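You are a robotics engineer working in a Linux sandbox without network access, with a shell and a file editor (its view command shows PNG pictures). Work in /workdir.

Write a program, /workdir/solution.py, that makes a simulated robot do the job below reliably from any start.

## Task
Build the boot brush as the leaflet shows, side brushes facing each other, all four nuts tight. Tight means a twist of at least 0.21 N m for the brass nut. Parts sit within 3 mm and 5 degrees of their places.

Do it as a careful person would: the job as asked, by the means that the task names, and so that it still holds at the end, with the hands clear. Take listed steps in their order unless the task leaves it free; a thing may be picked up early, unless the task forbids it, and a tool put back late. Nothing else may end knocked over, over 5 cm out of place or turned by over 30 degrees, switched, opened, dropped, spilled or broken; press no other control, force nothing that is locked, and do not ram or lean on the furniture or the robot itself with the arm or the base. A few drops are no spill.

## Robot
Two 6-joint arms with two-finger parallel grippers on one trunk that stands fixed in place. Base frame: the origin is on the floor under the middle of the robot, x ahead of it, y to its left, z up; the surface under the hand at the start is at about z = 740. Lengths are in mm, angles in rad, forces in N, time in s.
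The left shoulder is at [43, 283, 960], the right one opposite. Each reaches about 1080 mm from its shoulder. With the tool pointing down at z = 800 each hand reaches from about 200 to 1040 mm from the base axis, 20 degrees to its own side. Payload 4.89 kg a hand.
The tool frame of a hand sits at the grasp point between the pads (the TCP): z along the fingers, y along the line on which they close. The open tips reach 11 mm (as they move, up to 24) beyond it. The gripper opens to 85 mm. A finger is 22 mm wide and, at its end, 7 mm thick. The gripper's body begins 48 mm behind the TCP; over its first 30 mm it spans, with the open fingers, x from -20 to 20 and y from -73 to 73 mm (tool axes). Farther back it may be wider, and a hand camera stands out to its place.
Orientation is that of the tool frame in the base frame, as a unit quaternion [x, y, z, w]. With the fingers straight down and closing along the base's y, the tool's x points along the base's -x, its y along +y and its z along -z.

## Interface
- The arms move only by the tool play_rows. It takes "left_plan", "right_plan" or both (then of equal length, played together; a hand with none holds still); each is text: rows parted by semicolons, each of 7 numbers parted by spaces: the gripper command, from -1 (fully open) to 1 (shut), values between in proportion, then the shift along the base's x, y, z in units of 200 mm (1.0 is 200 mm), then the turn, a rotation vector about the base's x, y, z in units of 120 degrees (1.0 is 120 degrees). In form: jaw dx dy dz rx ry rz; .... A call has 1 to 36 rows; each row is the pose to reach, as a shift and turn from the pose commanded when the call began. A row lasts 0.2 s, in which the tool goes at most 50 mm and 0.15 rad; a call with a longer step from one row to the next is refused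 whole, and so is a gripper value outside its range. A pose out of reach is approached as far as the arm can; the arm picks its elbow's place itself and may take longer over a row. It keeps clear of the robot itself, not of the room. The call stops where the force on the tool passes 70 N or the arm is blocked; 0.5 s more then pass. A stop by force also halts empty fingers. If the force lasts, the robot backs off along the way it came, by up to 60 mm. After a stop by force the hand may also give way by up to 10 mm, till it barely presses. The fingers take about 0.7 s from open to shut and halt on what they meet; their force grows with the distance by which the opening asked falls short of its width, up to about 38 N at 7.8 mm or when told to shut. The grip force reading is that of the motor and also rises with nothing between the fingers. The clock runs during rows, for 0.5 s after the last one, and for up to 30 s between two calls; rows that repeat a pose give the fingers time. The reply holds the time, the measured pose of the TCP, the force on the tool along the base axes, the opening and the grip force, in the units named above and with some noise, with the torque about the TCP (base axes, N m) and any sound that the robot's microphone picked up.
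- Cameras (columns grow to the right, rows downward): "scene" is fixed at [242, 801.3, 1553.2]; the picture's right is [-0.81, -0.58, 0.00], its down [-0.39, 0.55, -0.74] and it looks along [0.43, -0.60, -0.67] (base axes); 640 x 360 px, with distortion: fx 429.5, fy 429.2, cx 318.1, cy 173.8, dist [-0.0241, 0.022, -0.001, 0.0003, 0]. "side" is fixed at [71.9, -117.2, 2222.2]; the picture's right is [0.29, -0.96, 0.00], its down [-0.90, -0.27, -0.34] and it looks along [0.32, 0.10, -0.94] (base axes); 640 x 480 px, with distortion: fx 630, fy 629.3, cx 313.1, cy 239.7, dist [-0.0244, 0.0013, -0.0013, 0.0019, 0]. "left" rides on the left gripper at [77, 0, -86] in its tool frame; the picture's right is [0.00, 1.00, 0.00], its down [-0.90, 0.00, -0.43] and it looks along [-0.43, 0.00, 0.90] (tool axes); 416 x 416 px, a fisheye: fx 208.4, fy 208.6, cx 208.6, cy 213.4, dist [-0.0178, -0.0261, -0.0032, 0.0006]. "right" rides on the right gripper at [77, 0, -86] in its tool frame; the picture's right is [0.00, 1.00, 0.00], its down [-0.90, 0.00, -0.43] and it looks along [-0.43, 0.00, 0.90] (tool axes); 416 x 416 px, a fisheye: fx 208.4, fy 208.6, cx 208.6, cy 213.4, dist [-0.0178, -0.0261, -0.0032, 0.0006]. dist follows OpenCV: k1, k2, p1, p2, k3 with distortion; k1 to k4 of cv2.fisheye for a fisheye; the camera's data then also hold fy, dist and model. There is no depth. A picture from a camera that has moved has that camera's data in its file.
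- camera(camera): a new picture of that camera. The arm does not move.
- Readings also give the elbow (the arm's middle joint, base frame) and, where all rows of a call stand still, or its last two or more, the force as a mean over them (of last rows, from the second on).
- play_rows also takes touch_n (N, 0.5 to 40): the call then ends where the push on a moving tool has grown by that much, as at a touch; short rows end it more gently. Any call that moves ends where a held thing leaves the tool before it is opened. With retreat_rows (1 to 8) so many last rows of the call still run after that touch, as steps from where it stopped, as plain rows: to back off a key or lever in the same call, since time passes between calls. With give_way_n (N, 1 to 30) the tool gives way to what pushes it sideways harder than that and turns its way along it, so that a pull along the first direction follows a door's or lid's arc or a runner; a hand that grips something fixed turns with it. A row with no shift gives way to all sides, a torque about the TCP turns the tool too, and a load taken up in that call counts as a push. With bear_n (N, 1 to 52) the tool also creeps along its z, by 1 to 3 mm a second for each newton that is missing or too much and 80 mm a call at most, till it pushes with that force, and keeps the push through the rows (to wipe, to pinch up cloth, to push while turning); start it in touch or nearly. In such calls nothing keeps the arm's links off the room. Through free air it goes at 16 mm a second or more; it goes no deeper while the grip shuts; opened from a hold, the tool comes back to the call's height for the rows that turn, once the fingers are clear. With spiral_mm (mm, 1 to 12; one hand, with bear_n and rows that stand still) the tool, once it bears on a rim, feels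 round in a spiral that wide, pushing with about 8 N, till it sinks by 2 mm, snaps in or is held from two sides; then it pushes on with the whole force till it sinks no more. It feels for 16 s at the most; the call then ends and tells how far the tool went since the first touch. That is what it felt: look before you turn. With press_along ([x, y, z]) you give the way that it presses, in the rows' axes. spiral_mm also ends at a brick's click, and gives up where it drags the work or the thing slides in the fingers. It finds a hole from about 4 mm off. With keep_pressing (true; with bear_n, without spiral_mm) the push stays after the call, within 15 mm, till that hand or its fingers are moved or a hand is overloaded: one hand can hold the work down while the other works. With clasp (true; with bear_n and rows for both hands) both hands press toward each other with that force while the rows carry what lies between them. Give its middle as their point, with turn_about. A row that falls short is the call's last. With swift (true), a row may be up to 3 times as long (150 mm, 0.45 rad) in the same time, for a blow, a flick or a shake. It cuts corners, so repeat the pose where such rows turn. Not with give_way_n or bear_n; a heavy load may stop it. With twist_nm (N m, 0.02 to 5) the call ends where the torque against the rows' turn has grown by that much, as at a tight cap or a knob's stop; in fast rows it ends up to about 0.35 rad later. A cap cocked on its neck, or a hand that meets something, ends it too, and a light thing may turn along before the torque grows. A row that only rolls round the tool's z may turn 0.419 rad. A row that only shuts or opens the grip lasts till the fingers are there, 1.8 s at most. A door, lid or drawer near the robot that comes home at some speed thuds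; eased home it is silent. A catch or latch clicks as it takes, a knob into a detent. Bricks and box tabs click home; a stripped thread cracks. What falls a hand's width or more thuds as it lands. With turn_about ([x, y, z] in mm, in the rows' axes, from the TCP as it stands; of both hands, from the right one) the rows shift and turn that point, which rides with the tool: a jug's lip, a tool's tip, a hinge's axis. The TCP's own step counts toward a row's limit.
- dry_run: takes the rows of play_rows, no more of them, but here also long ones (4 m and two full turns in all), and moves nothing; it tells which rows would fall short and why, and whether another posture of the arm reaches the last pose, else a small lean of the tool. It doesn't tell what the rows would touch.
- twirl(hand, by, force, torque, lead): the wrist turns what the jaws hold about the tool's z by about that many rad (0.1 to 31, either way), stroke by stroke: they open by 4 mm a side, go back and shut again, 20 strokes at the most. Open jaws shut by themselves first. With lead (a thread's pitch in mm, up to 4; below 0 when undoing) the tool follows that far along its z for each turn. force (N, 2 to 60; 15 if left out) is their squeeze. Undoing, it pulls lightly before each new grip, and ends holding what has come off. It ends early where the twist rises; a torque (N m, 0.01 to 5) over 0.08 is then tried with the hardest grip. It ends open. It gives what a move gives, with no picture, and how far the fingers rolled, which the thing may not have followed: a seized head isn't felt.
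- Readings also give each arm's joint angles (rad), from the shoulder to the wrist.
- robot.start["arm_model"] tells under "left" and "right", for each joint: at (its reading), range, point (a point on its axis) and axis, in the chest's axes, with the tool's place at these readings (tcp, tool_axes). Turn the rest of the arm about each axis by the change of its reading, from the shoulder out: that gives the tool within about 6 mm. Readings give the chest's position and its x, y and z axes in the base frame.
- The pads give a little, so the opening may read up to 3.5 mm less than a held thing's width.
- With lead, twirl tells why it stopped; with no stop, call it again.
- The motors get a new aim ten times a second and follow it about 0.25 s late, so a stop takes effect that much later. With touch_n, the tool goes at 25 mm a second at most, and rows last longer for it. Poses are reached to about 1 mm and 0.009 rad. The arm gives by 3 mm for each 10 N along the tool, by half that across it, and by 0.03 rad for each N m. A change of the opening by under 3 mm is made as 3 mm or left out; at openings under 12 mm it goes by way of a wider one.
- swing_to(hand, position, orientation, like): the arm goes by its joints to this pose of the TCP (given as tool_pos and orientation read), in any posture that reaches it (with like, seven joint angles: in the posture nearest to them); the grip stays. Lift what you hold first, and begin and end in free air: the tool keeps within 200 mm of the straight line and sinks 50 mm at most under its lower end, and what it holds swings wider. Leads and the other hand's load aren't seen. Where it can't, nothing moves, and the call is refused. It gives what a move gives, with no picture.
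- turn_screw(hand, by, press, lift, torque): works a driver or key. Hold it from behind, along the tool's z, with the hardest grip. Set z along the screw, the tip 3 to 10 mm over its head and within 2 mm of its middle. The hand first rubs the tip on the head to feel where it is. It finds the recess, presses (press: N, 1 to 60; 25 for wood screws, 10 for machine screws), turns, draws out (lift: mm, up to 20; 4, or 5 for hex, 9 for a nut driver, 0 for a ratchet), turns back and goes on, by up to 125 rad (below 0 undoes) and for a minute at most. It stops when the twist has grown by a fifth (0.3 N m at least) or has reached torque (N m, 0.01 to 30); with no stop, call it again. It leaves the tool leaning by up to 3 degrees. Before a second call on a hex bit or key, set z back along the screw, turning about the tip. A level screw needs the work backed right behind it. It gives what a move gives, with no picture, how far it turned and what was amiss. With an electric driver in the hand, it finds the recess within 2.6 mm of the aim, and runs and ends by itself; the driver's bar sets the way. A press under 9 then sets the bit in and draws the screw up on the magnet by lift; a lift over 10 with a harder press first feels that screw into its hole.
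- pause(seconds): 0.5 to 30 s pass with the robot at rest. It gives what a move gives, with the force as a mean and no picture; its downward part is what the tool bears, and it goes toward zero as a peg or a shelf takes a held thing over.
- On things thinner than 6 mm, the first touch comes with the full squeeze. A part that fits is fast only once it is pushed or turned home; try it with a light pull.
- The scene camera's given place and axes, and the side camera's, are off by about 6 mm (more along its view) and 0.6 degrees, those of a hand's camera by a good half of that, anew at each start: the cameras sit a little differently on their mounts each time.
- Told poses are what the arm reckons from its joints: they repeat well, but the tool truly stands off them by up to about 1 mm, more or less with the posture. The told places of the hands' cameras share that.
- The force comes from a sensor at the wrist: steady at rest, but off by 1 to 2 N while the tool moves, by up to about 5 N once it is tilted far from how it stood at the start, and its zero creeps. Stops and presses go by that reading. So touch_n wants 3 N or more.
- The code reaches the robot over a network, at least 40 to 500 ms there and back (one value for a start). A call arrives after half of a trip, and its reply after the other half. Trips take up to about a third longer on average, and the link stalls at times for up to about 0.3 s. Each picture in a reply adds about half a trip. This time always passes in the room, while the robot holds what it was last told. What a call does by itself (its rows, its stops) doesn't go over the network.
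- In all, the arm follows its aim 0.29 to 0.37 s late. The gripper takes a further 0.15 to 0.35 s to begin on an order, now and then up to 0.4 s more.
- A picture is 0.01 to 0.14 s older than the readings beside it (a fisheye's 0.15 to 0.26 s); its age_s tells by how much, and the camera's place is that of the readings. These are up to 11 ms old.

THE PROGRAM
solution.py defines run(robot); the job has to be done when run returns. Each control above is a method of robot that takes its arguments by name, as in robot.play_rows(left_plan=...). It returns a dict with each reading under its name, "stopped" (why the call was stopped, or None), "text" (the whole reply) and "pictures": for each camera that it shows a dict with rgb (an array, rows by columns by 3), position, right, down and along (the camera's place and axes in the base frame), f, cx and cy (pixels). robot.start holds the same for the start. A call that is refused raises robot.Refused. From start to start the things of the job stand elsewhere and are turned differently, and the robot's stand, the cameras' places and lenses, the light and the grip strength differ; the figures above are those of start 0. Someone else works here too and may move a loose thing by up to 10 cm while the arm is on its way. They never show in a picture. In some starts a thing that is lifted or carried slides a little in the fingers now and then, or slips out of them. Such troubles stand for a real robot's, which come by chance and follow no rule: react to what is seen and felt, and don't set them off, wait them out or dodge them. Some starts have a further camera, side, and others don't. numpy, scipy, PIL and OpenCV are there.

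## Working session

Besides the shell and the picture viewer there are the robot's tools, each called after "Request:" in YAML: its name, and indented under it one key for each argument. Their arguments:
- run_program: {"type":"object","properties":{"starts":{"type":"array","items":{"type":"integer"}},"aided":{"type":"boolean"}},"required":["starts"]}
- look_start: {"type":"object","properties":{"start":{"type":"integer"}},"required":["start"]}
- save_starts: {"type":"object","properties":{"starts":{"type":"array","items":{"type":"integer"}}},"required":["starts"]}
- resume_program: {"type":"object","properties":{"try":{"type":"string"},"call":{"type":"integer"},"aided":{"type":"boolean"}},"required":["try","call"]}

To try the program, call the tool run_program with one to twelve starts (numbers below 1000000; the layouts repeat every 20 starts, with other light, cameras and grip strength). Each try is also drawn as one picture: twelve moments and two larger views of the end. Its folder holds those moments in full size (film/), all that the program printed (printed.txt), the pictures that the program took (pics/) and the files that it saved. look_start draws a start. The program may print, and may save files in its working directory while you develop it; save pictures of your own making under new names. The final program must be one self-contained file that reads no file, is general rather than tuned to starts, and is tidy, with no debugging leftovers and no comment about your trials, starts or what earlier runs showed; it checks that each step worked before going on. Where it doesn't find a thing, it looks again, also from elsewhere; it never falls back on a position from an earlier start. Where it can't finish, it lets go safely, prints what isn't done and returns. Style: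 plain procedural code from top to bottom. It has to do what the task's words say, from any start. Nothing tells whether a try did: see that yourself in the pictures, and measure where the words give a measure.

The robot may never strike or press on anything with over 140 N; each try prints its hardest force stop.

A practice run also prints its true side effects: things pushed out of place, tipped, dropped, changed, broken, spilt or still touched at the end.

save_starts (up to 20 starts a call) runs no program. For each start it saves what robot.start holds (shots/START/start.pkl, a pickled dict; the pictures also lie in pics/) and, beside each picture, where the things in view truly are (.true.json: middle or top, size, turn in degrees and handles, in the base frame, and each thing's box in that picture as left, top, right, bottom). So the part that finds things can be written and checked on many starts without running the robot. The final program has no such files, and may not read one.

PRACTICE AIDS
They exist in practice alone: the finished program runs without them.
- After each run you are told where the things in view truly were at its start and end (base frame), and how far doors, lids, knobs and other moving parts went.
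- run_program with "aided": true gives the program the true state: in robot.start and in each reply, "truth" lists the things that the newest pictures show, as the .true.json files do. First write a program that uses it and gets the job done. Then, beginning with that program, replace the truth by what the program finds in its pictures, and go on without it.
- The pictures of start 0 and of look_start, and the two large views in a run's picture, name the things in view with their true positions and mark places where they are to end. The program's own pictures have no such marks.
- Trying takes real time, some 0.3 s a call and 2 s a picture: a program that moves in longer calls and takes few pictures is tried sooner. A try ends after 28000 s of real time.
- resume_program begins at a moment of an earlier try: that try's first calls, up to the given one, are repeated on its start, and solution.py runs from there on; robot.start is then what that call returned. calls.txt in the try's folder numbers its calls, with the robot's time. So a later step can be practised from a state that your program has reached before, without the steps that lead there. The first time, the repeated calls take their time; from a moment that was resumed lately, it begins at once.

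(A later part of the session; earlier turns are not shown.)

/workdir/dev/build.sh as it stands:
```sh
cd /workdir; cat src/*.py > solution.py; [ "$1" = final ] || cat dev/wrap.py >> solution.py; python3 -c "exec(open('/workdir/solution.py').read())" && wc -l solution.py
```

View /workdir/dev/m.png

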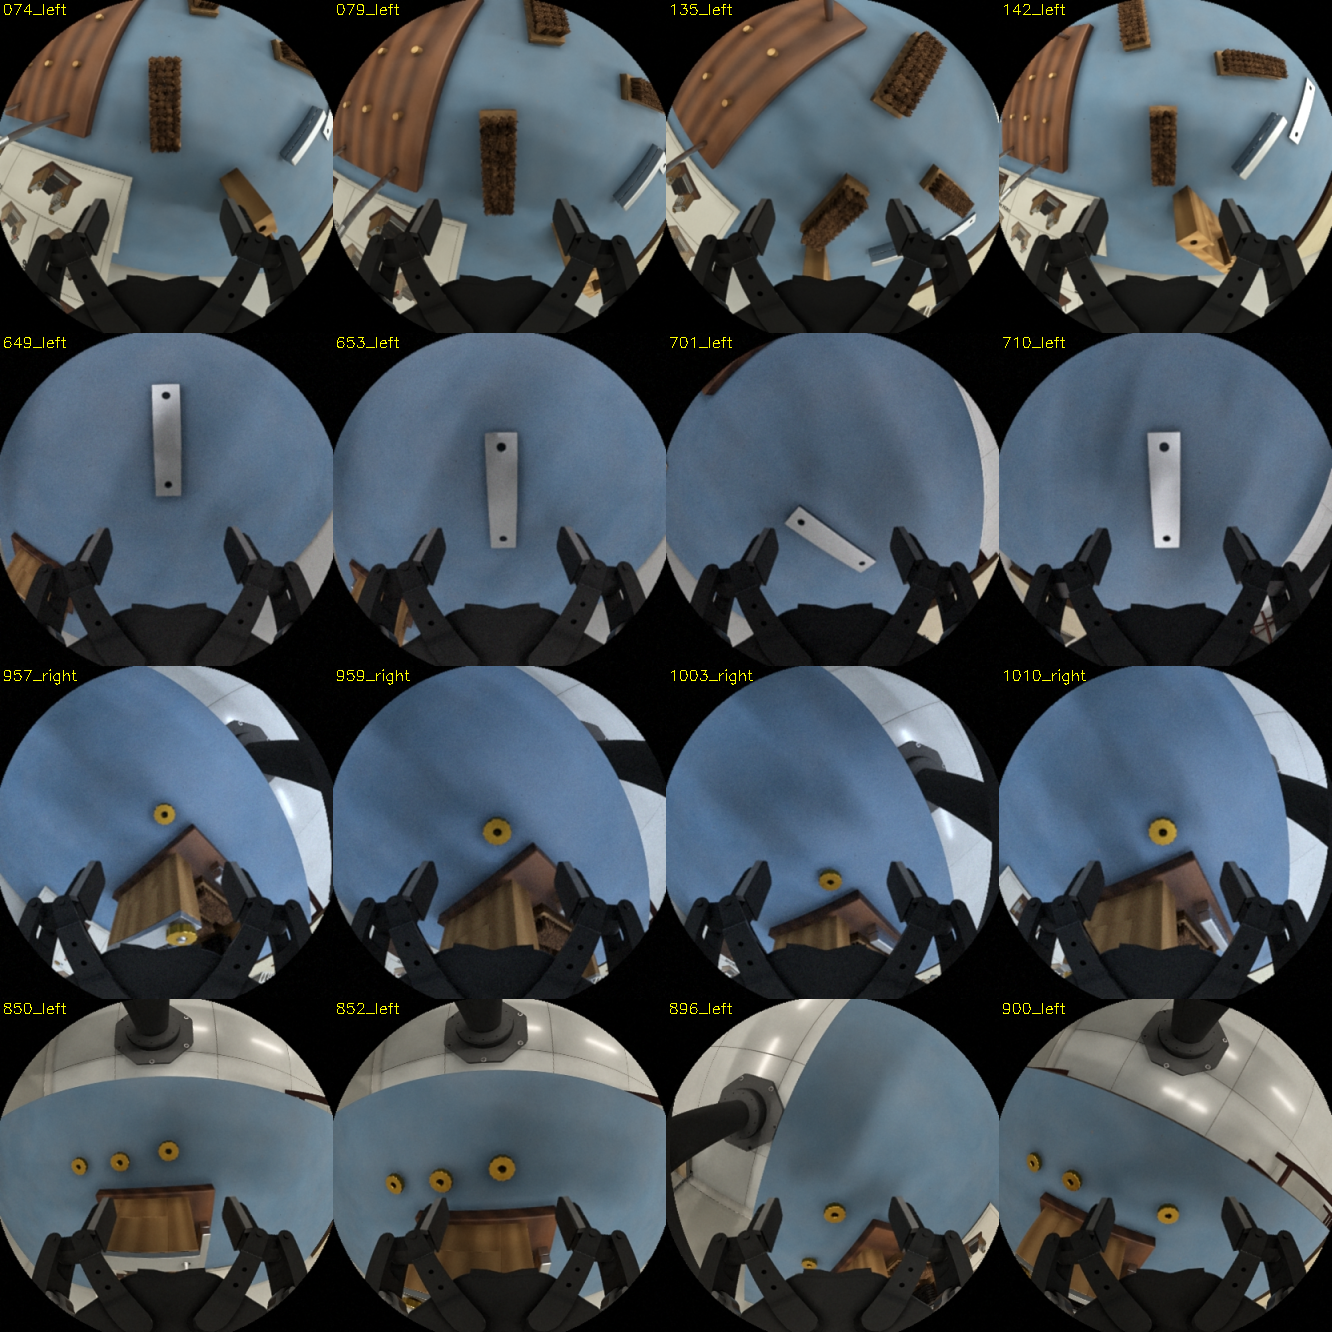

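```bash
cd /workdir && sh dev/build.sh
```

```text
1798 solution.py
```

Request:
run_program:
  starts: [56,57,58,59,60,61,62,63,64,65,66,67]
  aided: true

```text
start 56: the program ran to its end; ended at 2045 s after 821 calls; force stops 0; side effects: none; picture: runs/027_start56/film.png
truly, at the start (base frame, mm): boot brush base middle [659.0, 10.0, 817.0], turned -175.0 degrees; sole brush middle [477.0, 188.0, 760.0], turned 9.0 degrees; sole brush middle [609.0, 215.0, 760.0], turned -88.0 degrees; sole brush middle [738.0, 217.0, 760.0], turned -83.0 degrees; heel bar middle [855.0, 315.0, 757.0], turned 107.0 degrees; wooden cheek middle [665.0, -185.0, 792.0], turned 84.0 degrees; side brush middle [515.0, -216.0, 769.0], turned -102.0 degrees; top rail middle [537.0, -332.0, 744.0], turned -41.0 degrees; wooden cheek middle [569.0, 364.0, 792.0], turned -95.0 degrees; side brush middle [758.0, -416.0, 769.0], turned -169.0 degrees; top rail middle [572.0, 547.0, 744.0], turned -1.0 degrees; brass nut middle [462.0, 121.0, 747.0], turned -76.0 degrees; brass nut middle [506.0, -149.0, 747.0], turned -86.0 degrees; brass nut middle [673.0, -303.0, 747.0], turned -16.0 degrees; brass nut middle [470.0, 39.0, 747.0], turned -178.0 degrees; boot brush leaflet middle [939.0, -12.0, 873.0], turned -96.0 degrees
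truly, at the end (base frame, mm): boot brush base middle [659.0, 10.0, 817.0], turned -176.0 degrees; sole brush middle [660.0, -3.0, 784.0], turned 4.0 degrees; sole brush middle [664.0, -55.0, 784.0], turned 5.0 degrees; sole brush middle [656.0, 48.0, 784.0], turned 5.0 degrees; heel bar middle [653.0, 93.0, 781.0], turned -175.0 degrees; wooden cheek middle [759.0, 4.0, 816.0], turned 4.0 degrees; side brush middle [738.0, 2.0, 838.0], turned 4.0 degrees; top rail middle [759.0, 4.0, 873.0], turned 4.0 degrees; wooden cheek middle [560.0, -11.0, 816.0], turned -176.0 degrees; side brush middle [582.0, -10.0, 838.0], turned -176.0 degrees; top rail middle [560.0, -11.0, 873.0], turned -176.0 degrees; brass nut middle [755.0, 59.0, 884.0], turned 77.0 degrees; brass nut middle [556.0, 43.0, 884.0], turned -110.0 degrees; brass nut middle [564.0, -66.0, 884.0], turned -36.0 degrees; brass nut middle [764.0, -51.0, 884.0], turned 161.0 degrees

start 57: the program ran to its end; ended at 2357 s after 810 calls; force stops 0; side effects: none; picture: runs/027_start57/film.png
truly, at the start (base frame, mm): boot brush base middle [528.0, -51.0, 817.0], turned -90.0 degrees; sole brush middle [373.0, -181.0, 760.0], turned -102.0 degrees; sole brush middle [432.0, 158.0, 760.0], turned -88.0 degrees; sole brush middle [489.0, 482.0, 760.0], turned -173.0 degrees; heel bar middle [704.0, 270.0, 757.0], turned -89.0 degrees; wooden cheek middle [571.0, -376.0, 792.0], turned -102.0 degrees; side brush middle [699.0, -323.0, 769.0], turned 173.0 degrees; top rail middle [460.0, -480.0, 744.0], turned -100.0 degrees; wooden cheek middle [549.0, 205.0, 792.0], turned 5.0 degrees; side brush middle [686.0, -138.0, 769.0], turned -80.0 degrees; top rail middle [437.0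, 294.0, 744.0], turned -77.0 degrees; brass nut middle [342.0, -273.0, 747.0], turned 85.0 degrees; brass nut middle [558.0, -224.0, 747.0], turned -124.0 degrees; brass nut middle [619.0, -281.0, 747.0], turned -37.0 degrees; brass nut middle [696.0, 17.0, 747.0], turned 124.0 degrees; boot brush leaflet middle [845.0, -5.0, 873.0], turned -91.0 degrees
truly, at the end (base frame, mm): boot brush base middle [527.0, -50.0, 817.0], turned -90.0 degrees; sole brush middle [489.0, -51.0, 784.0], turned -90.0 degrees; sole brush middle [592.0, -51.0, 784.0], turned -90.0 degrees; sole brush middle [540.0, -51.0, 784.0], turned 90.0 degrees; heel bar middle [444.0, -50.0, 781.0], turned -91.0 degrees; wooden cheek middle [540.0, -150.0, 816.0], turned -90.0 degrees; side brush middle [540.0, -129.0, 838.0], turned -90.0 degrees; top rail middle [539.0, -150.0, 873.0], turned -90.0 degrees; wooden cheek middle [542.0, 49.0, 816.0], turned 89.0 degrees; side brush middle [541.0, 28.0, 838.0], turned 89.0 degrees; top rail middle [541.0, 49.0, 873.0], turned -90.0 degrees; brass nut middle [485.0, -150.0, 884.0], turned 64.0 degrees; brass nut middle [486.0, 50.0, 884.0], turned 126.0 degrees; brass nut middle [595.0, -151.0, 884.0], turned -57.0 degrees; brass nut middle [596.0, 49.0, 884.0], turned -165.0 degrees

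start 58: the program ran to its end; ended at 2202 s after 932 calls; force stops 0; side effects: none; picture: runs/027_start58/film.png
truly, at the start (base frame, mm): boot brush base middle [550.0, 0.0, 817.0], turned 87.0 degrees; sole brush middle [351.0, 245.0, 760.0], turned 86.0 degrees; sole brush middle [547.0, 251.0, 760.0], turned -56.0 degrees; sole brush middle [656.0, 219.0, 760.0], turned 93.0 degrees; heel bar middle [719.0, 391.0, 757.0], turned 1.0 degrees; wooden cheek middle [718.0, -269.0, 792.0], turned -137.0 degrees; side brush middle [580.0, -250.0, 769.0], turned 50.0 degrees; top rail middle [595.0, -439.0, 744.0], turned 131.0 degrees; wooden cheek middle [566.0, 349.0, 792.0], turned 93.0 degrees; side brush middle [414.0, -230.0, 769.0], turned -38.0 degrees; top rail middle [593.0, 537.0, 744.0], turned -57.0 degrees; brass nut middle [388.0, -350.0, 747.0], turned -55.0 degrees; brass nut middle [464.0, -341.0, 747.0], turned -55.0 degrees; brass nut middle [378.0, -71.0, 747.0], turned -48.0 degrees; brass nut middle [372.0, 58.0, 747.0], turned 12.0 degrees; boot brush leaflet middle [793.0, 75.0, 873.0], turned -91.0 degrees
truly, at the end (base frame, mm): boot brush base middle [550.0, 0.0, 817.0], turned 88.0 degrees; sole brush middle [535.0, 0.0, 784.0], turned 88.0 degrees; sole brush middle [484.0, 2.0, 784.0], turned 88.0 degrees; sole brush middle [587.0, -2.0, 784.0], turned -92.0 degrees; heel bar middle [632.0, -4.0, 781.0], turned -92.0 degrees; wooden cheek middle [532.0, -99.0, 816.0], turned -92.0 degrees; side brush middle [539.0, 79.0, 838.0], turned 88.0 degrees; top rail middle [532.0, -99.0, 873.0], turned 88.0 degrees; wooden cheek middle [540.0, 100.0, 816.0], turned 88.0 degrees; side brush middle [533.0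, -78.0, 838.0], turned -92.0 degrees; top rail middle [540.0, 100.0, 873.0], turned -92.0 degrees; brass nut middle [476.0, -97.0, 884.0], turned -76.0 degrees; brass nut middle [595.0, 98.0, 884.0], turned -12.0 degrees; brass nut middle [485.0, 103.0, 884.0], turned -71.0 degrees; brass nut middle [586.0, -102.0, 884.0], turned -100.0 degrees

start 59: the program ran to its end; ended at 2482 s after 778 calls; force stops 0; side effects: none; picture: runs/027_start59/film.png
truly, at the start (base frame, mm): boot brush base middle [642.0, 47.0, 817.0], turned -179.0 degrees; sole brush middle [484.0, 338.0, 760.0], turned 143.0 degrees; sole brush middle [616.0, 235.0, 760.0], turned -69.0 degrees; sole brush middle [717.0, 297.0, 760.0], turned -55.0 degrees; heel bar middle [803.0, 285.0, 757.0], turned 79.0 degrees; wooden cheek middle [688.0, -293.0, 792.0], turned -104.0 degrees; side brush middle [458.0, -11.0, 769.0], turned -112.0 degrees; top rail middle [566.0, -141.0, 744.0], turned -105.0 degrees; wooden cheek middle [509.0, 459.0, 792.0], turned 89.0 degrees; side brush middle [554.0, -260.0, 769.0], turned 144.0 degrees; top rail middle [633.0, 595.0, 744.0], turned 130.0 degrees; brass nut middle [689.0, -191.0, 747.0], turned 165.0 degrees; brass nut middle [655.0, -363.0, 747.0], turned 48.0 degrees; brass nut middle [439.0, -136.0, 747.0], turned -21.0 degrees; brass nut middle [446.0, 90.0, 747.0], turned 20.0 degrees; boot brush leaflet middle [949.0, 74.0, 873.0], turned -87.0 degrees
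truly, at the end (base frame, mm): boot brush base middle [642.0, 47.0, 817.0], turned -179.0 degrees; sole brush middle [642.0, 34.0, 784.0], turned -178.0 degrees; sole brush middle [643.0, -19.0, 784.0], turned 1.0 degrees; sole brush middle [641.0, 86.0, 784.0], turned 1.0 degrees; heel bar middle [640.0, 130.0, 781.0], turned 1.0 degrees; wooden cheek middle [541.0, 32.0, 816.0], turned -179.0 degrees; side brush middle [721.0, 35.0, 838.0], turned 1.0 degrees; top rail middle [742.0, 35.0, 873.0], turned -179.0 degrees; wooden cheek middle [742.0, 36.0, 816.0], turned 1.0 degrees; side brush middle [563.0, 32.0, 838.0], turned -179.0 degrees; top rail middle [543.0, 31.0, 873.0], turned 1.0 degrees; brass nut middle [741.0, 90.0, 884.0], turned 148.0 degrees; brass nut middle [743.0, -20.0, 884.0], turned 32.0 degrees; brass nut middle [543.0, -24.0, 884.0], turned -39.0 degrees; brass nut middle [541.0, 86.0, 884.0], turned -1.0 degrees

start 60: the program ran to its end; ended at 1893 s after 766 calls; force stops 0; side effects: none; picture: runs/027_start60/film.png
truly, at the start (base frame, mm): boot brush base middle [633.0, 89.0, 817.0], turned -90.0 degrees; sole brush middle [448.0, 237.0, 760.0], turned 97.0 degrees; sole brush middle [612.0, 318.0, 760.0], turned -88.0 degrees; sole brush middle [705.0, 301.0, 760.0], turned 5.0 degrees; heel bar middle [668.0, 477.0, 757.0], turned 135.0 degrees; wooden cheek middle [662.0, -230.0, 792.0], turned 98.0 degrees; side brush middle [479.0, -174.0, 769.0], turned 114.0 degrees; top rail middle [730.0, -399.0, 744.0], turned -35.0 degrees; wooden cheek middle [507.0, 377.0, 792.0], turned -55.0 degrees; side brush middle [722.0, -149.0, 769.0], turned 103.0 degrees; top rail middle [901.0, 450.0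, 744.0], turned 177.0 degrees; brass nut middle [476.0, -306.0, 747.0], turned 42.0 degrees; brass nut middle [594.0, -163.0, 747.0], turned -101.0 degrees; brass nut middle [478.0, -3.0, 747.0], turned -80.0 degrees; brass nut middle [497.0, -56.0, 747.0], turned -21.0 degrees; boot brush leaflet middle [890.0, 90.0, 873.0], turned -89.0 degrees
truly, at the end (base frame, mm): boot brush base middle [633.0, 89.0, 817.0], turned -90.0 degrees; sole brush middle [595.0, 90.0, 784.0], turned -90.0 degrees; sole brush middle [647.0, 90.0, 784.0], turned -90.0 degrees; sole brush middle [699.0, 89.0, 784.0], turned -90.0 degrees; heel bar middle [551.0, 90.0, 781.0], turned 90.0 degrees; wooden cheek middle [648.0, 189.0, 816.0], turned 90.0 degrees; side brush middle [647.0, 167.0, 838.0], turned 90.0 degrees; top rail middle [647.0, -11.0, 873.0], turned -90.0 degrees; wooden cheek middle [646.0, -11.0, 816.0], turned -90.0 degrees; side brush middle [646.0, 11.0, 838.0], turned -90.0 degrees; top rail middle [648.0, 190.0, 873.0], turned 90.0 degrees; brass nut middle [592.0, -10.0, 884.0], turned 19.0 degrees; brass nut middle [702.0, -11.0, 884.0], turned -130.0 degrees; brass nut middle [593.0, 190.0, 884.0], turned -109.0 degrees; brass nut middle [703.0, 189.0, 884.0], turned 45.0 degrees

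start 61: the program ran to its end; ended at 2171 s after 720 calls; force stops 0; side effects: none; picture: runs/027_start61/film.png
truly, at the start (base frame, mm): boot brush base middle [575.0, -68.0, 817.0], turned -88.0 degrees; sole brush middle [469.0, 107.0, 760.0], turned 179.0 degrees; sole brush middle [590.0, 160.0, 760.0], turned -77.0 degrees; sole brush middle [491.0, 262.0, 760.0], turned -64.0 degrees; heel bar middle [647.0, 393.0, 757.0], turned -167.0 degrees; wooden cheek middle [498.0, -456.0, 792.0], turned 111.0 degrees; side brush middle [635.0, -402.0, 769.0], turned 7.0 degrees; top rail middle [772.0, -514.0, 744.0], turned 52.0 degrees; wooden cheek middle [793.0, 147.0, 792.0], turned -9.0 degrees; side brush middle [737.0, -145.0, 769.0], turned 31.0 degrees; top rail middle [663.0, 283.0, 744.0], turned -62.0 degrees; brass nut middle [566.0, -259.0, 747.0], turned 3.0 degrees; brass nut middle [751.0, -341.0, 747.0], turned 137.0 degrees; brass nut middle [483.0, -315.0, 747.0], turned -63.0 degrees; brass nut middle [751.0, -284.0, 747.0], turned -13.0 degrees
truly, at the end (base frame, mm): boot brush base middle [575.0, -68.0, 817.0], turned -88.0 degrees; sole brush middle [589.0, -68.0, 784.0], turned 92.0 degrees; sole brush middle [641.0, -66.0, 784.0], turned -88.0 degrees; sole brush middle [537.0, -70.0, 784.0], turned -88.0 degrees; heel bar middle [492.0, -71.0, 781.0], turned 92.0 degrees; wooden cheek middle [586.0, 32.0, 816.0], turned 92.0 degrees; side brush middle [587.0, 11.0, 838.0], turned 92.0 degrees; top rail middle [593.0, -168.0, 873.0], turned 92.0 degrees; wooden cheek middle [593.0, -168.0, 816.0], turned -88.0 degrees; side brush middle [592.0, -146.0, 838.0], turned -88.0 degrees; top rail middle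 [586.0, 32.0, 873.0], turned -88.0 degrees; brass nut middle [641.0, 34.0, 884.0], turned -106.0 degrees; brass nut middle [531.0, 30.0, 884.0], turned -148.0 degrees; brass nut middle [648.0, -166.0, 884.0], turned -80.0 degrees; brass nut middle [538.0, -170.0, 884.0], turned -29.0 degrees

start 62: the program ran to its end; ended at 2276 s after 806 calls; force stops 0; side effects: none; picture: runs/027_start62/film.png
truly, at the start (base frame, mm): boot brush base middle [475.0, 80.0, 817.0], turned -90.0 degrees; sole brush middle [299.0, 30.0, 760.0], turned 66.0 degrees; sole brush middle [435.0, 323.0, 760.0], turned -75.0 degrees; sole brush middle [531.0, 278.0, 760.0], turned 101.0 degrees; heel bar middle [346.0, 301.0, 757.0], turned 84.0 degrees; wooden cheek middle [474.0, -111.0, 792.0], turned -62.0 degrees; side brush middle [351.0, -222.0, 769.0], turned -84.0 degrees; top rail middle [404.0, -315.0, 744.0], turned 106.0 degrees; wooden cheek middle [562.0, 437.0, 792.0], turned 95.0 degrees; side brush middle [673.0, -255.0, 769.0], turned -35.0 degrees; top rail middle [635.0, 562.0, 744.0], turned 77.0 degrees; brass nut middle [311.0, -67.0, 747.0], turned -22.0 degrees; brass nut middle [627.0, -138.0, 747.0], turned -95.0 degrees; brass nut middle [487.0, -230.0, 747.0], turned -22.0 degrees; brass nut middle [284.0, -133.0, 747.0], turned 19.0 degrees; boot brush leaflet middle [806.0, 52.0, 873.0], turned -87.0 degrees
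truly, at the end (base frame, mm): boot brush base middle [475.0, 80.0, 817.0], turned -90.0 degrees; sole brush middle [488.0, 80.0, 784.0], turned 90.0 degrees; sole brush middle [437.0, 79.0, 784.0], turned 90.0 degrees; sole brush middle [541.0, 79.0, 784.0], turned 90.0 degrees; heel bar middle [392.0, 80.0, 781.0], turned -90.0 degrees; wooden cheek middle [489.0, -21.0, 816.0], turned -90.0 degrees; side brush middle [489.0, 1.0, 838.0], turned -90.0 degrees; top rail middle [489.0, -21.0, 873.0], turned 90.0 degrees; wooden cheek middle [489.0, 179.0, 816.0], turned 90.0 degrees; side brush middle [489.0, 158.0, 838.0], turned 90.0 degrees; top rail middle [489.0, 180.0, 873.0], turned 90.0 degrees; brass nut middle [434.0, 180.0, 884.0], turned -40.0 degrees; brass nut middle [544.0, 180.0, 884.0], turned -115.0 degrees; brass nut middle [544.0, -20.0, 884.0], turned -42.0 degrees; brass nut middle [434.0, -20.0, 884.0], turned -2.0 degrees

start 63: the program ran to its end; ended at 2069 s after 873 calls; force stops 0; side effects: none; picture: runs/027_start63/film.png
truly, at the start (base frame, mm): boot brush base middle [579.0, 67.0, 817.0], turned 78.0 degrees; sole brush middle [393.0, 234.0, 760.0], turned 82.0 degrees; sole brush middle [418.0, 402.0, 760.0], turned 51.0 degrees; sole brush middle [617.0, 323.0, 760.0], turned 55.0 degrees; heel bar middle [733.0, 448.0, 757.0], turned 13.0 degrees; wooden cheek middle [744.0, -222.0, 792.0], turned -82.0 degrees; side brush middle [539.0, -148.0, 769.0], turned -45.0 degrees; top rail middle [511.0, -390.0, 744.0], turned -126.0 degrees; wooden cheek middle [537.0, 629.0, 792.0], turned -63.0 degrees; side brush middle [652.0, -132.0, 769.0], turned -14.0 degrees; top rail middle [540.0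, 458.0, 744.0], turned -41.0 degrees; brass nut middle [412.0, -23.0, 747.0], turned 89.0 degrees; brass nut middle [375.0, -126.0, 747.0], turned 5.0 degrees; brass nut middle [389.0, -195.0, 747.0], turned 48.0 degrees; brass nut middle [515.0, -233.0, 747.0], turned -129.0 degrees; boot brush leaflet middle [844.0, 129.0, 873.0], turned -86.0 degrees
truly, at the end (base frame, mm): boot brush base middle [578.0, 68.0, 817.0], turned 78.0 degrees; sole brush middle [564.0, 71.0, 784.0], turned 78.0 degrees; sole brush middle [514.0, 81.0, 784.0], turned -102.0 degrees; sole brush middle [615.0, 60.0, 784.0], turned -102.0 degrees; heel bar middle [659.0, 51.0, 781.0], turned -102.0 degrees; wooden cheek middle [584.0, 168.0, 816.0], turned 78.0 degrees; side brush middle [548.0, -6.0, 838.0], turned -102.0 degrees; top rail middle [544.0, -27.0, 873.0], turned -102.0 degrees; wooden cheek middle [544.0, -27.0, 816.0], turned -102.0 degrees; side brush middle [580.0, 147.0, 838.0], turned 78.0 degrees; top rail middle [585.0, 169.0, 873.0], turned -102.0 degrees; brass nut middle [639.0, 157.0, 884.0], turned 55.0 degrees; brass nut middle [490.0, -16.0, 884.0], turned -33.0 degrees; brass nut middle [531.0, 180.0, 884.0], turned 102.0 degrees; brass nut middle [598.0, -38.0, 884.0], turned -166.0 degrees

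start 64: the program ran to its end; ended at 3563 s after 1270 calls; force stops 0; side effects: none; picture: runs/027_start64/film.png
truly, at the start (base frame, mm): boot brush base middle [485.0, -58.0, 817.0], turned -90.0 degrees; sole brush middle [307.0, 169.0, 760.0], turned -51.0 degrees; sole brush middle [602.0, 248.0, 760.0], turned -176.0 degrees; sole brush middle [437.0, 357.0, 760.0], turned 114.0 degrees; heel bar middle [578.0, 143.0, 757.0], turned 73.0 degrees; wooden cheek middle [608.0, -395.0, 792.0], turned -73.0 degrees; side brush middle [414.0, -259.0, 769.0], turned 116.0 degrees; top rail middle [565.0, -509.0, 744.0], turned -99.0 degrees; wooden cheek middle [414.0, 175.0, 792.0], turned -4.0 degrees; side brush middle [521.0, -275.0, 769.0], turned 100.0 degrees; top rail middle [543.0, 525.0, 744.0], turned -164.0 degrees; brass nut middle [632.0, -24.0, 747.0], turned -136.0 degrees; brass nut middle [444.0, -379.0, 747.0], turned 122.0 degrees; brass nut middle [663.0, -238.0, 747.0], turned 131.0 degrees; brass nut middle [623.0, -84.0, 747.0], turned 49.0 degrees; boot brush leaflet middle [820.0, -7.0, 873.0], turned -91.0 degrees
truly, at the end (base frame, mm): boot brush base middle [484.0, -58.0, 817.0], turned -90.0 degrees; sole brush middle [499.0, -58.0, 784.0], turned -90.0 degrees; sole brush middle [550.0, -58.0, 784.0], turned 90.0 degrees; sole brush middle [447.0, -58.0, 784.0], turned 90.0 degrees; heel bar middle [401.0, -58.0, 781.0], turned 90.0 degrees; wooden cheek middle [498.0, -159.0, 816.0], turned -90.0 degrees; side brush middle [499.0, 21.0, 838.0], turned 90.0 degrees; top rail middle [498.0, -158.0, 873.0], turned -90.0 degrees; wooden cheek middle [500.0, 42.0, 816.0], turned 90.0 degrees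; side brush middle [498.0, -137.0, 838.0], turned -90.0 degrees; top rail middle [499.0, 42.0, 873.0], turned 90.0 degrees; brass nut middle [554.0, 42.0, 884.0], turned -144.0 degrees; brass nut middle [443.0, -158.0, 884.0], turned 104.0 degrees; brass nut middle [553.0, -158.0, 884.0], turned 113.0 degrees; brass nut middle [444.0, 42.0, 884.0], turned 32.0 degrees

start 65: the program ran to its end; ended at 2022 s after 731 calls; force stops 0; side effects: none; picture: runs/027_start65/film.png
truly, at the start (base frame, mm): boot brush base middle [575.0, 80.0, 817.0], turned -90.0 degrees; sole brush middle [556.0, 335.0, 760.0], turned -90.0 degrees; sole brush middle [407.0, 171.0, 760.0], turned -53.0 degrees; sole brush middle [429.0, 300.0, 760.0], turned -107.0 degrees; heel bar middle [560.0, 452.0, 757.0], turned 168.0 degrees; wooden cheek middle [564.0, -190.0, 792.0], turned -173.0 degrees; side brush middle [734.0, 169.0, 769.0], turned 15.0 degrees; top rail middle [452.0, -178.0, 744.0], turned -148.0 degrees; wooden cheek middle [626.0, 562.0, 792.0], turned 59.0 degrees; side brush middle [467.0, -331.0, 769.0], turned -39.0 degrees; top rail middle [670.0, 332.0, 744.0], turned -48.0 degrees; brass nut middle [425.0, -69.0, 747.0], turned 152.0 degrees; brass nut middle [607.0, -373.0, 747.0], turned -5.0 degrees; brass nut middle [685.0, -195.0, 747.0], turned -102.0 degrees; brass nut middle [667.0, -328.0, 747.0], turned 65.0 degrees; boot brush leaflet middle [915.0, 50.0, 873.0], turned -89.0 degrees
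truly, at the end (base frame, mm): boot brush base middle [575.0, 80.0, 817.0], turned -90.0 degrees; sole brush middle [641.0, 80.0, 784.0], turned 90.0 degrees; sole brush middle [589.0, 80.0, 784.0], turned -90.0 degrees; sole brush middle [537.0, 80.0, 784.0], turned 90.0 degrees; heel bar middle [492.0, 80.0, 781.0], turned 90.0 degrees; wooden cheek middle [588.0, -20.0, 816.0], turned -90.0 degrees; side brush middle [589.0, 159.0, 838.0], turned 90.0 degrees; top rail middle [590.0, 180.0, 873.0], turned -90.0 degrees; wooden cheek middle [590.0, 180.0, 816.0], turned 90.0 degrees; side brush middle [588.0, 2.0, 838.0], turned -90.0 degrees; top rail middle [589.0, -20.0, 873.0], turned -90.0 degrees; brass nut middle [644.0, 180.0, 884.0], turned 135.0 degrees; brass nut middle [534.0, 180.0, 884.0], turned -28.0 degrees; brass nut middle [534.0, -20.0, 884.0], turned -124.0 degrees; brass nut middle [644.0, -20.0, 884.0], turned 45.0 degrees

start 66: the program ran to its end; ended at 1838 s after 725 calls; force stops 0; side effects: none; picture: runs/027_start66/film.png
truly, at the start (base frame, mm): boot brush base middle [470.0, 105.0, 817.0], turned -89.0 degrees; sole brush middle [296.0, 178.0, 760.0], turned -149.0 degrees; sole brush middle [462.0, 364.0, 760.0], turned 120.0 degrees; sole brush middle [355.0, 317.0, 760.0], turned -121.0 degrees; heel bar middle [717.0, 404.0, 757.0], turned -57.0 degrees; wooden cheek middle [624.0, -276.0, 792.0], turned 27.0 degrees; side brush middle [587.0, -86.0, 769.0], turned -53.0 degrees; top rail middle [477.0, -393.0, 744.0], turned -79.0 degrees; wooden cheek middle [536.0, 517.0, 792.0], turned -28.0 degrees; side brush middle [397.0, -187.0, 769.0], turned -144.0 degrees; top rail middle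 [654.0, 241.0, 744.0], turned 17.0 degrees; brass nut middle [498.0, -290.0, 747.0], turned 143.0 degrees; brass nut middle [505.0, -182.0, 747.0], turned -53.0 degrees; brass nut middle [397.0, -103.0, 747.0], turned 94.0 degrees; brass nut middle [655.0, -2.0, 747.0], turned 116.0 degrees; boot brush leaflet middle [814.0, 93.0, 873.0], turned -92.0 degrees
truly, at the end (base frame, mm): boot brush base middle [470.0, 105.0, 817.0], turned -89.0 degrees; sole brush middle [484.0, 105.0, 784.0], turned -89.0 degrees; sole brush middle [536.0, 106.0, 784.0], turned 91.0 degrees; sole brush middle [433.0, 104.0, 784.0], turned 91.0 degrees; heel bar middle [388.0, 104.0, 781.0], turned -89.0 degrees; wooden cheek middle [484.0, 205.0, 816.0], turned 91.0 degrees; side brush middle [484.0, 184.0, 838.0], turned 91.0 degrees; top rail middle [486.0, 5.0, 873.0], turned -89.0 degrees; wooden cheek middle [485.0, 5.0, 816.0], turned -89.0 degrees; side brush middle [485.0, 27.0, 838.0], turned -89.0 degrees; top rail middle [484.0, 205.0, 873.0], turned 91.0 degrees; brass nut middle [541.0, 6.0, 884.0], turned 123.0 degrees; brass nut middle [538.0, 206.0, 884.0], turned -72.0 degrees; brass nut middle [431.0, 5.0, 884.0], turned 73.0 degrees; brass nut middle [428.0, 204.0, 884.0], turned 97.0 degrees

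start 67: the program ran to its end; ended at 2470 s after 1047 calls; force stops 0; side effects: none; picture: runs/027_start67/film.png
truly, at the start (base frame, mm): boot brush base middle [525.0, -70.0, 817.0], turned -90.0 degrees; sole brush middle [683.0, 305.0, 760.0], turned 76.0 degrees; sole brush middle [494.0, 127.0, 760.0], turned -131.0 degrees; sole brush middle [604.0, 146.0, 760.0], turned -67.0 degrees; heel bar middle [732.0, 186.0, 757.0], turned 11.0 degrees; wooden cheek middle [610.0, -371.0, 792.0], turned 84.0 degrees; side brush middle [676.0, -287.0, 769.0], turned -67.0 degrees; top rail middle [662.0, -519.0, 744.0], turned -164.0 degrees; wooden cheek middle [359.0, 117.0, 792.0], turned -163.0 degrees; side brush middle [499.0, -560.0, 769.0], turned 119.0 degrees; top rail middle [558.0, 415.0, 744.0], turned -53.0 degrees; brass nut middle [444.0, -234.0, 747.0], turned -67.0 degrees; brass nut middle [360.0, -348.0, 747.0], turned 173.0 degrees; brass nut middle [662.0, -86.0, 747.0], turned 114.0 degrees; brass nut middle [482.0, -398.0, 747.0], turned 93.0 degrees; boot brush leaflet middle [872.0, -112.0, 873.0], turned -92.0 degrees
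truly, at the end (base frame, mm): boot brush base middle [524.0, -70.0, 817.0], turned -90.0 degrees; sole brush middle [590.0, -69.0, 784.0], turned -89.0 degrees; sole brush middle [538.0, -70.0, 784.0], turned -90.0 degrees; sole brush middle [487.0, -71.0, 784.0], turned -89.0 degrees; heel bar middle [442.0, -70.0, 781.0], turned -89.0 degrees; wooden cheek middle [538.0, 31.0, 816.0], turned 90.0 degrees; side brush middle [539.0, 9.0, 838.0], turned 90.0 degrees; top rail middle [540.0, -170.0, 873.0], turned -89.0 degrees; wooden cheek middle [539.0, -171.0, 816.0], turned -90.0 degrees; side brush middle [538.0, -149.0, 838.0], turned -90.0 degrees; top rail middle [537.0, 30.0, 873.0], turned -89.0 degrees; brass nut middle [593.0, 31.0, 884.0], turned -79.0 degrees; brass nut middle [594.0, -169.0, 884.0], turned 155.0 degrees; brass nut middle [484.0, -170.0, 884.0], turned 95.0 degrees; brass nut middle [483.0, 30.0, 884.0], turned 142.0 degrees
```

```bash
cd /workdir; for s in 56 57 58 59 60 61 62 63 64 65 66 67; do echo == $s; grep -h "Looking\|STOP\|LIE\|SET DOWN\|Not done\|is built\|Traceback" runs/027_start$s/printed.txt | cut -c1-150 | sed 's/Looking again/LA/'; done
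```

```text
== 56
[1352]   STOP call 621 [0.4, -0.1, -0.6] [0.8, 1.3, -0.8] stopped in row 5 (left hand): the held thing left the tool; the commanded pose is now the me
LA: the nut slipped out of the left hand.
[1428] LIE nut upside down
[1472] SET DOWN nut on one end [523. 250.]
[1496] LIE nut on the other end
[1533] SET DOWN nut upright [605. 250.]
[1557] LIE nut upright
The boot brush is built and all four nuts are tight.
== 57
[ 172]   STOP call 72 [-0.4, 0.2, 0.2] [-0.1, -0.1, -0.4] stopped in row 5 (left hand): the held thing left the tool; the commanded pose is now the me
LA: the sole brush slipped out of the left hand.
[ 258] LIE sole brush upright
[ 949] SET DOWN side brush upright [591. 192.]
[ 984] LIE side brush upright
The boot brush is built and all four nuts are tight.
== 58
[ 868]   STOP call 524 [0.4, -0.8, 0.7] [0.1, -0.7, -0.4] stopped in row 4 (right hand): the held thing left the tool; the commanded pose is now the m
LA: the nut slipped out of the right hand.
[ 941] LIE nut upright
LA: the fingers did not close on the nut.
[1267] LIE nut upright
[1779]   STOP call 783 [-0.1, 0.3, 1.2] [-0.6, -0.5, 0.4] stopped in row 5 (right hand): the held thing left the tool; the commanded pose is now the m
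LA: the nut slipped out of the right hand.
[1850] LIE nut upright
[1875]   STOP call 839 [0.3, 0.1, 1.4] [-0.5, 0.2, 0.0] stopped in row 4 (right hand): the held thing left the tool; the commanded pose is now the mea
LA: the nut slipped out of the right hand.
[1948] LIE nut upright
The boot brush is built and all four nuts are tight.
== 59
[ 832] SET DOWN side brush upright [505. 259.]
[ 858] LIE side brush upright
The boot brush is built and all four nuts are tight.
== 60
LA: the sole brush is not where it was.
[ 205] LIE sole brush upright
The boot brush is built and all four nuts are tight.
== 61
The boot brush is built and all four nuts are tight.
== 62
[ 623]   STOP call 305 [0.0, 0.5, 0.3] [0.2, -0.7, -0.5] stopped in row 8 (right hand): the held thing left the tool; the commanded pose is now the me
LA: the cheek slipped out of the right hand.
[ 714] LIE cheek face up
[ 772] SET DOWN cheek upright [ 580. -500.]
[ 797] LIE cheek upright
The boot brush is built and all four nuts are tight.
== 63
LA: the sole brush has slid in the fingers.
[ 186] SET DOWN sole brush upright [393. 233.]
LA: the sole brush has slid in the fingers.
[ 267] SET DOWN sole brush upright [394. 234.]
[ 343] LIE sole brush upright
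The boot brush is built and all four nuts are tight.
== 64
[ 792]   STOP call 430 [1.0, -0.4, 0.4] [-0.5, -0.4, -0.2] stopped in row 4 (right hand): the held thing left the tool; the commanded pose is now the 
LA: the top rail slipped out of the right hand.
[ 874] LIE top rail upright
[1802]   STOP call 704 [0.8, -0.1, 0.1] [-0.4, 0.4, -0.9] stopped in row 5 (right hand): the held thing left the tool; the commanded pose is now the m
LA: the nut slipped out of the right hand.
[1890] LIE nut upside down
[1961] SET DOWN nut upright [430. 200.]
[1993] LIE nut upright
LA: no hand can get at the nut.
[2083] LIE nut upside down
LA: no hand can get at the nut.
[2172] LIE nut upside down
LA: no hand can get at the nut.
[2262] LIE nut upside down
LA: no hand can get at the nut.
[2351] LIE nut upside down
LA: the fingers met something on their way down to the nut.
[2467] LIE nut upside down
[2522] SET DOWN nut upside down [580. 200.]
[2556] LIE nut upside down
[2604] SET DOWN nut on the other end [574. 204.]
[2630] LIE nut on the other end
[2651]   STOP call 1072 [-0.2, 0.7, -1.2] [-0.1, 0.4, -1.3] stopped in row 1 (left hand): the held thing left the tool; the commanded pose is now the 
LA: the nut slipped out of the left hand.
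[2735] LIE nut on the other end
[2798] SET DOWN nut upright [ 430. -300.]
[2824] LIE nut upright
The boot brush is built and all four nuts are tight.
== 65
The boot brush is built and all four nuts are tight.
== 66
The boot brush is built and all four nuts are tight.
== 67
LA: the fingers did not close on the nut.
[1230] LIE nut upright
LA: the fingers met something on their way down to the nut.
[1840] LIE nut upright
LA: the fingers met something on their way down to the nut.
[1932] LIE nut upright
LA: the fingers met something on their way down to the nut.
[2024] LIE nut upright
LA: the fingers met something on their way down to the nut.
[2117] LIE nut upright
LA: the fingers met something on their way down to the nut.
[2208] LIE nut upright
The boot brush is built and all four nuts are tight.
```

```bash
cd /workdir && awk -F'[][]' '$2>1740 && $2<2260' runs/027_start67/printed.txt | grep -v "twirl\|base True\|found" | cut -c1-200 | head -70
```

```text
[1750] PICK right nut upright [ 444. -234.] grip [ 0.  0. 26.] w 30 tilt 0 merit 0.0
[1758]   fit nut v [147, 148] d [-0.08 -0.02  0.   -0.  ] m 1.00
[1758]   fit nut v [148] d [-0.11  0.31  0.   -0.  ] m 1.00
[1758]   fit nut v [147, 148] d [ 0. -0.  0. -0.] m 1.00
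[1766]   lower pick left 26.3 calls 2
[1766] STOCK
[1811] lost nut None [ 444.15 -234.41]
[1811]   fallen nut v [160, 159, 155, 157] m 1.33 [ 445. -234.  747.] upright lean 0 z 0 true [-1. -0. -0.] tilt 0
[1811]   fallen nut v [159, 160, 153, 158] m 1.03 [ 445. -235.  747.] upright lean 0 z 0 true [-1.  1. -0.] tilt 0
[1840]   fallen nut v [161, 162, 163, 164, 165] m 0.99 [ 445. -234.  747.] upright lean 0 z 0 true [-1. -0. -0.] tilt 0
[1840]   fit nut v [161, 162, 163, 164, 165] d [-0.32 -0.37 -0.42  0.  ] m 0.98
[1840] LIE nut upright
[1840] PICK right nut upright [ 445. -234.] grip [ 0.  0. 26.] w 30 tilt 0 merit 0.0
[1848]   fit nut v [166, 167] d [-0.31 -0.46  0.   -0.01] m 1.00
[1848]   fit nut v [167] d [-0.16  0.04  0.   -0.  ] m 1.00
[1848]   fit nut v [166, 167] d [ 0.   -0.    0.   -0.01] m 1.00
[1858]   lower pick left 18.6 calls 2
[1858] STOCK
[1904] lost nut None [ 444.22 -234.35]
[1904]   fallen nut v [179, 178, 174, 176] m 1.32 [ 445. -235.  747.] upright lean 0 z 0 true [-1.  1. -0.] tilt 0
[1904]   fallen nut v [178, 179, 172, 177] m 1.03 [ 445. -235.  747.] upright lean 0 z 0 true [-1.  1. -0.] tilt 0
[1932]   fallen nut v [180, 181, 182, 183, 184] m 1.00 [ 445. -234.  747.] upright lean 0 z 0 true [-1. -0. -0.] tilt 0
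[1932]   fit nut v [180, 181, 182, 183, 184] d [-0.47 -0.22 -0.62 -0.  ] m 0.98
[1932] LIE nut upright
[1932] PICK right nut upright [ 445. -234.] grip [ 0.  0. 26.] w 30 tilt 0 merit 0.0
[1940]   fit nut v [185, 186] d [-0.42 -0.65  0.   -0.01] m 1.00
[1940]   fit nut v [186] d [ 0.03  0.06  0.   -0.  ] m 1.00
[1940]   fit nut v [185, 186] d [ 0.   -0.    0.   -0.01] m 1.00
[1948]   lower pick left 26.6 calls 2
[1948] STOCK
[1995] lost nut None [ 444.39 -234.45]
[1995]   fallen nut v [198, 197, 193, 195] m 1.32 [ 445. -235.  747.] upright lean 0 z 0 true [-1.  1. -0.] tilt 0
[1995]   fallen nut v [197, 198, 191, 196] m 1.03 [ 445. -235.  747.] upright lean 0 z 0 true [-1.  1. -0.] tilt 0
[2024]   fallen nut v [199, 200, 201, 202, 203] m 1.00 [ 445. -234.  747.] upright lean 0 z 0 true [-1.  0. -0.] tilt 0
[2024]   fit nut v [199, 200, 201, 202, 203] d [-0.17  0.12 -0.5  -0.  ] m 0.96
[2024] LIE nut upright
[2024] PICK right nut upright [ 445. -234.] grip [ 0.  0. 26.] w 30 tilt 0 merit 0.0
[2033]   fit nut v [204, 205] d [-0.17 -0.56  0.   -0.  ] m 1.00
[2033]   fit nut v [205] d [-0.05 -0.03  0.   -0.  ] m 1.00
[2033]   fit nut v [204, 205] d [ 0.  0.  0. -0.] m 1.00
[2042]   lower pick left 18.8 calls 2
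[2042] STOCK
[2088] lost nut None [ 444.06 -234.54]
[2088]   fallen nut v [217, 216, 212, 214] m 1.34 [ 445. -234.  747.] upright lean 0 z 0 true [-1.  0. -0.] tilt 0
[2088]   fallen nut v [216, 217, 210, 215] m 1.02 [ 445. -235.  747.] upright lean 0 z 0 true [-1.  1. -0.] tilt 0
[2117]   fallen nut v [218, 219, 220, 221, 222] m 0.99 [ 445. -234.  747.] upright lean 0 z 0 true [-1.  0. -0.] tilt 0
[2117]   fit nut v [218, 219, 220, 221, 222] d [-0.54  0.23 -0.63  0.  ] m 1.00
[2117] LIE nut upright
[2117] PICK right nut upright [ 445. -234.] grip [ 0.  0. 26.] w 30 tilt 0 merit 0.0
[2125]   fit nut v [223, 224] d [-0.55 -0.01  0.   -0.  ] m 1.00
[2125]   fit nut v [224] d [-0.03  0.19  0.   -0.  ] m 1.00
[2125]   fit nut v [223, 224] d [-0. -0.  0. -0.] m 1.00
[2133]   lower pick left 18.6 calls 2
[2133] STOCK
[2180] lost nut None [ 444.3  -234.27]
[2180]   fallen nut v [236, 235, 231, 233] m 1.32 [ 445. -234.  747.] upright lean 0 z 0 true [-1.  0. -0.] tilt 0
[2180]   fallen nut v [235, 236, 229, 234] m 1.02 [ 445. -235.  747.] upright lean 0 z 0 true [-1.  1. -0.] tilt 0
[2208]   fallen nut v [237, 238, 239, 240, 241] m 1.00 [ 445. -234.  747.] upright lean 0 z 0 true [-1.  0. -0.] tilt 0
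[2208]   fit nut v [237, 238, 239, 240, 241] d [-0.8   0.25 -0.64 -0.  ] m 0.98
[2208] LIE nut upright
[2208] PICK right nut upright [ 445. -234.] grip [ 0.  0. 26.] w 30 tilt 0 merit 0.0
[2217]   fit nut v [242, 243] d [-0.87 -0.22  0.   -0.  ] m 1.00
[2217]   fit nut v [243] d [ 0.22  0.11  0.   -0.  ] m 0.97
[2217]   fit nut v [242, 243] d [-0. -0.  0. -0.] m 1.00
[2228]   true [ 0.2  0.3 -0.2] tilt 1
[2228]   held nut v 244 d -0.05 gap 29.6
[2230] PLACE right nut [-100.   55.  137.   90.]
[2235]   true [ 0.3 -0.2 -0.7] tilt 1
[2238]   true [ 0.1 -0.1  0. ] tilt 1
[2240]   true [-0.   0.2  0.3] tilt 1
```

```bash
cd /workdir && awk -F'[][]' '$2>1770 && $2<2530' runs/027_start64/printed.txt | grep -v "twirl\|base True\|found\|STOCK" | cut -c1-170 | head -70
```

```text
[1775] PICK right nut upright [632. -24.] grip [ 0.  0. 26.] w 30 tilt 0 merit 0.0
[1787]   fit nut v [139, 140] d [ 0.4   0.06  0.   -0.  ] m 1.00
[1787]   fit nut v [140] d [-0.1   0.04  0.   -0.  ] m 1.00
[1787]   fit nut v [139, 140] d [-0.  0.  0. -0.] m 1.00
[1800]   true [ 0.3 -0.2 -0.6] tilt 1
[1800]   held nut v 141 d 0.16 gap 30.0
[1802] PLACE right nut [-100.  -55.  137.   90.]
[1802]   STOP call 704 [0.8, -0.1, 0.1] [-0.4, 0.4, -0.9] stopped in row 5 (right hand): the held thing left the tool; the commanded pose is now the measured one [369.1, 
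[1856]   fallen nut v [145, 151, 146, 152] m 0.76 [604.  10. 748.] upright lean 0 z 0 true [ 0.  0. -1.] tilt 180
[1890]   fallen nut v [154, 155, 156, 157, 158] m 1.08 [604.  10. 748.] upright lean 0 z 0 true [ 0.  0. -1.] tilt 180
[1890]   fit nut v [154, 155, 156, 157, 158] d [ 0.22  0.23 -4.27  0.  ] m 0.77
[1890] LIE nut upside down
[1890] PICK right nut upright [623. -84.] grip [-2.  0. 26.] w 30.0 tilt 0 merit 4.3
[1927]   fit nut v [159, 160, 161] d [ 0.3  -0.05 -0.   -0.  ] m 0.98
[1927]   fit nut v [161] d [-0.11  0.18  0.   -0.  ] m 1.00
[1927]   fit nut v [159, 160, 161] d [-0.  0. -0. -0.] m 0.98
[1958]   lower set_down left 4.6 calls 2
[1961] SET DOWN nut upright [430. 200.]
[1993]   fallen nut v [162, 163, 164, 165, 166] m 1.20 [430. 200. 748.] upright lean 0 z 0 true [ 0.  0. -1.] tilt 0
[1993]   fit nut v [162, 163, 164, 165, 166] d [-0.19  0.45 -0.09 -0.  ] m 0.94
[1993] LIE nut upright
[2048] lost nut upside down [603.95   9.86]
[2048]   fallen nut v [170, 176, 171, 177] m 0.77 [603.   9. 748.] upright lean 0 z 0 true [ 1.  1. -1.] tilt 180
[2083]   fallen nut v [179, 180, 181, 182, 183] m 1.07 [604.  11. 748.] upright lean 0 z 0 true [ 0. -1. -1.] tilt 180
[2083]   fit nut v [179, 180, 181, 182, 183] d [ 0.12 -0.22 -4.06  0.  ] m 0.78
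[2083] LIE nut upside down
[2138] lost nut upside down [603.86  10.51]
[2138]   fallen nut v [187, 193, 188, 194] m 0.78 [603.  10. 748.] upright lean 0 z 0 true [ 1.  0. -1.] tilt 180
[2172]   fallen nut v [196, 197, 198, 199, 200] m 1.07 [604.  10. 748.] upright lean 0 z 0 true [ 0. -0. -1.] tilt 180
[2172]   fit nut v [196, 197, 198, 199, 200] d [ 0.24 -0.03 -3.99 -0.  ] m 0.75
[2172] LIE nut upside down
[2227] lost nut upside down [603.81  10.35]
[2227]   fallen nut v [204, 210, 205, 211] m 0.79 [604.  10. 748.] upright lean 0 z 0 true [-0.  0. -1.] tilt 180
[2262]   fallen nut v [213, 214, 215, 216, 217] m 1.07 [604.  10. 748.] upright lean 0 z 0 true [ 0. -0. -1.] tilt 180
[2262]   fit nut v [213, 214, 215, 216, 217] d [ 0.13 -0.14 -4.15  0.  ] m 0.72
[2262] LIE nut upside down
[2316] lost nut upside down [603.96  10.24]
[2316]   fallen nut v [221, 227, 222, 228] m 0.78 [604.  10. 748.] upright lean 0 z 0 true [-0.  0. -1.] tilt 180
[2351]   fallen nut v [230, 231, 232, 233, 234] m 1.07 [604.  10. 748.] upright lean 0 z 0 true [ 0. -0. -1.] tilt 180
[2351]   fit nut v [230, 231, 232, 233, 234] d [ 0.34  0.07 -4.25  0.  ] m 0.77
[2351] LIE nut upside down
[2351] PICK right nut upside down [604.  10.] grip [ -6.  -6. -12.] w 30.0 tilt 0 merit 0.8
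[2378]   lower pick left 26.6 calls 2
[2433] lost nut None [603.71  10.19]
[2433]   fallen nut v [238, 244, 239, 245] m 0.79 [603.  10. 748.] upright lean 0 z 0 true [ 1.  0. -1.] tilt 180
[2467]   fallen nut v [247, 248, 249, 250, 251] m 1.07 [604.  10. 748.] upright lean 0 z 0 true [ 0. -0. -1.] tilt 180
[2467]   fit nut v [247, 248, 249, 250, 251] d [-0.02 -0.1  -3.98  0.  ] m 0.75
[2467] LIE nut upside down
[2467] PICK right nut upside down [604.  10.] grip [ -4.   4. -15.] w 30.0 tilt 22 merit 0.1
[2518]   lower set_down left 5.2 calls 2
[2522] SET DOWN nut upside down [580. 200.]
```

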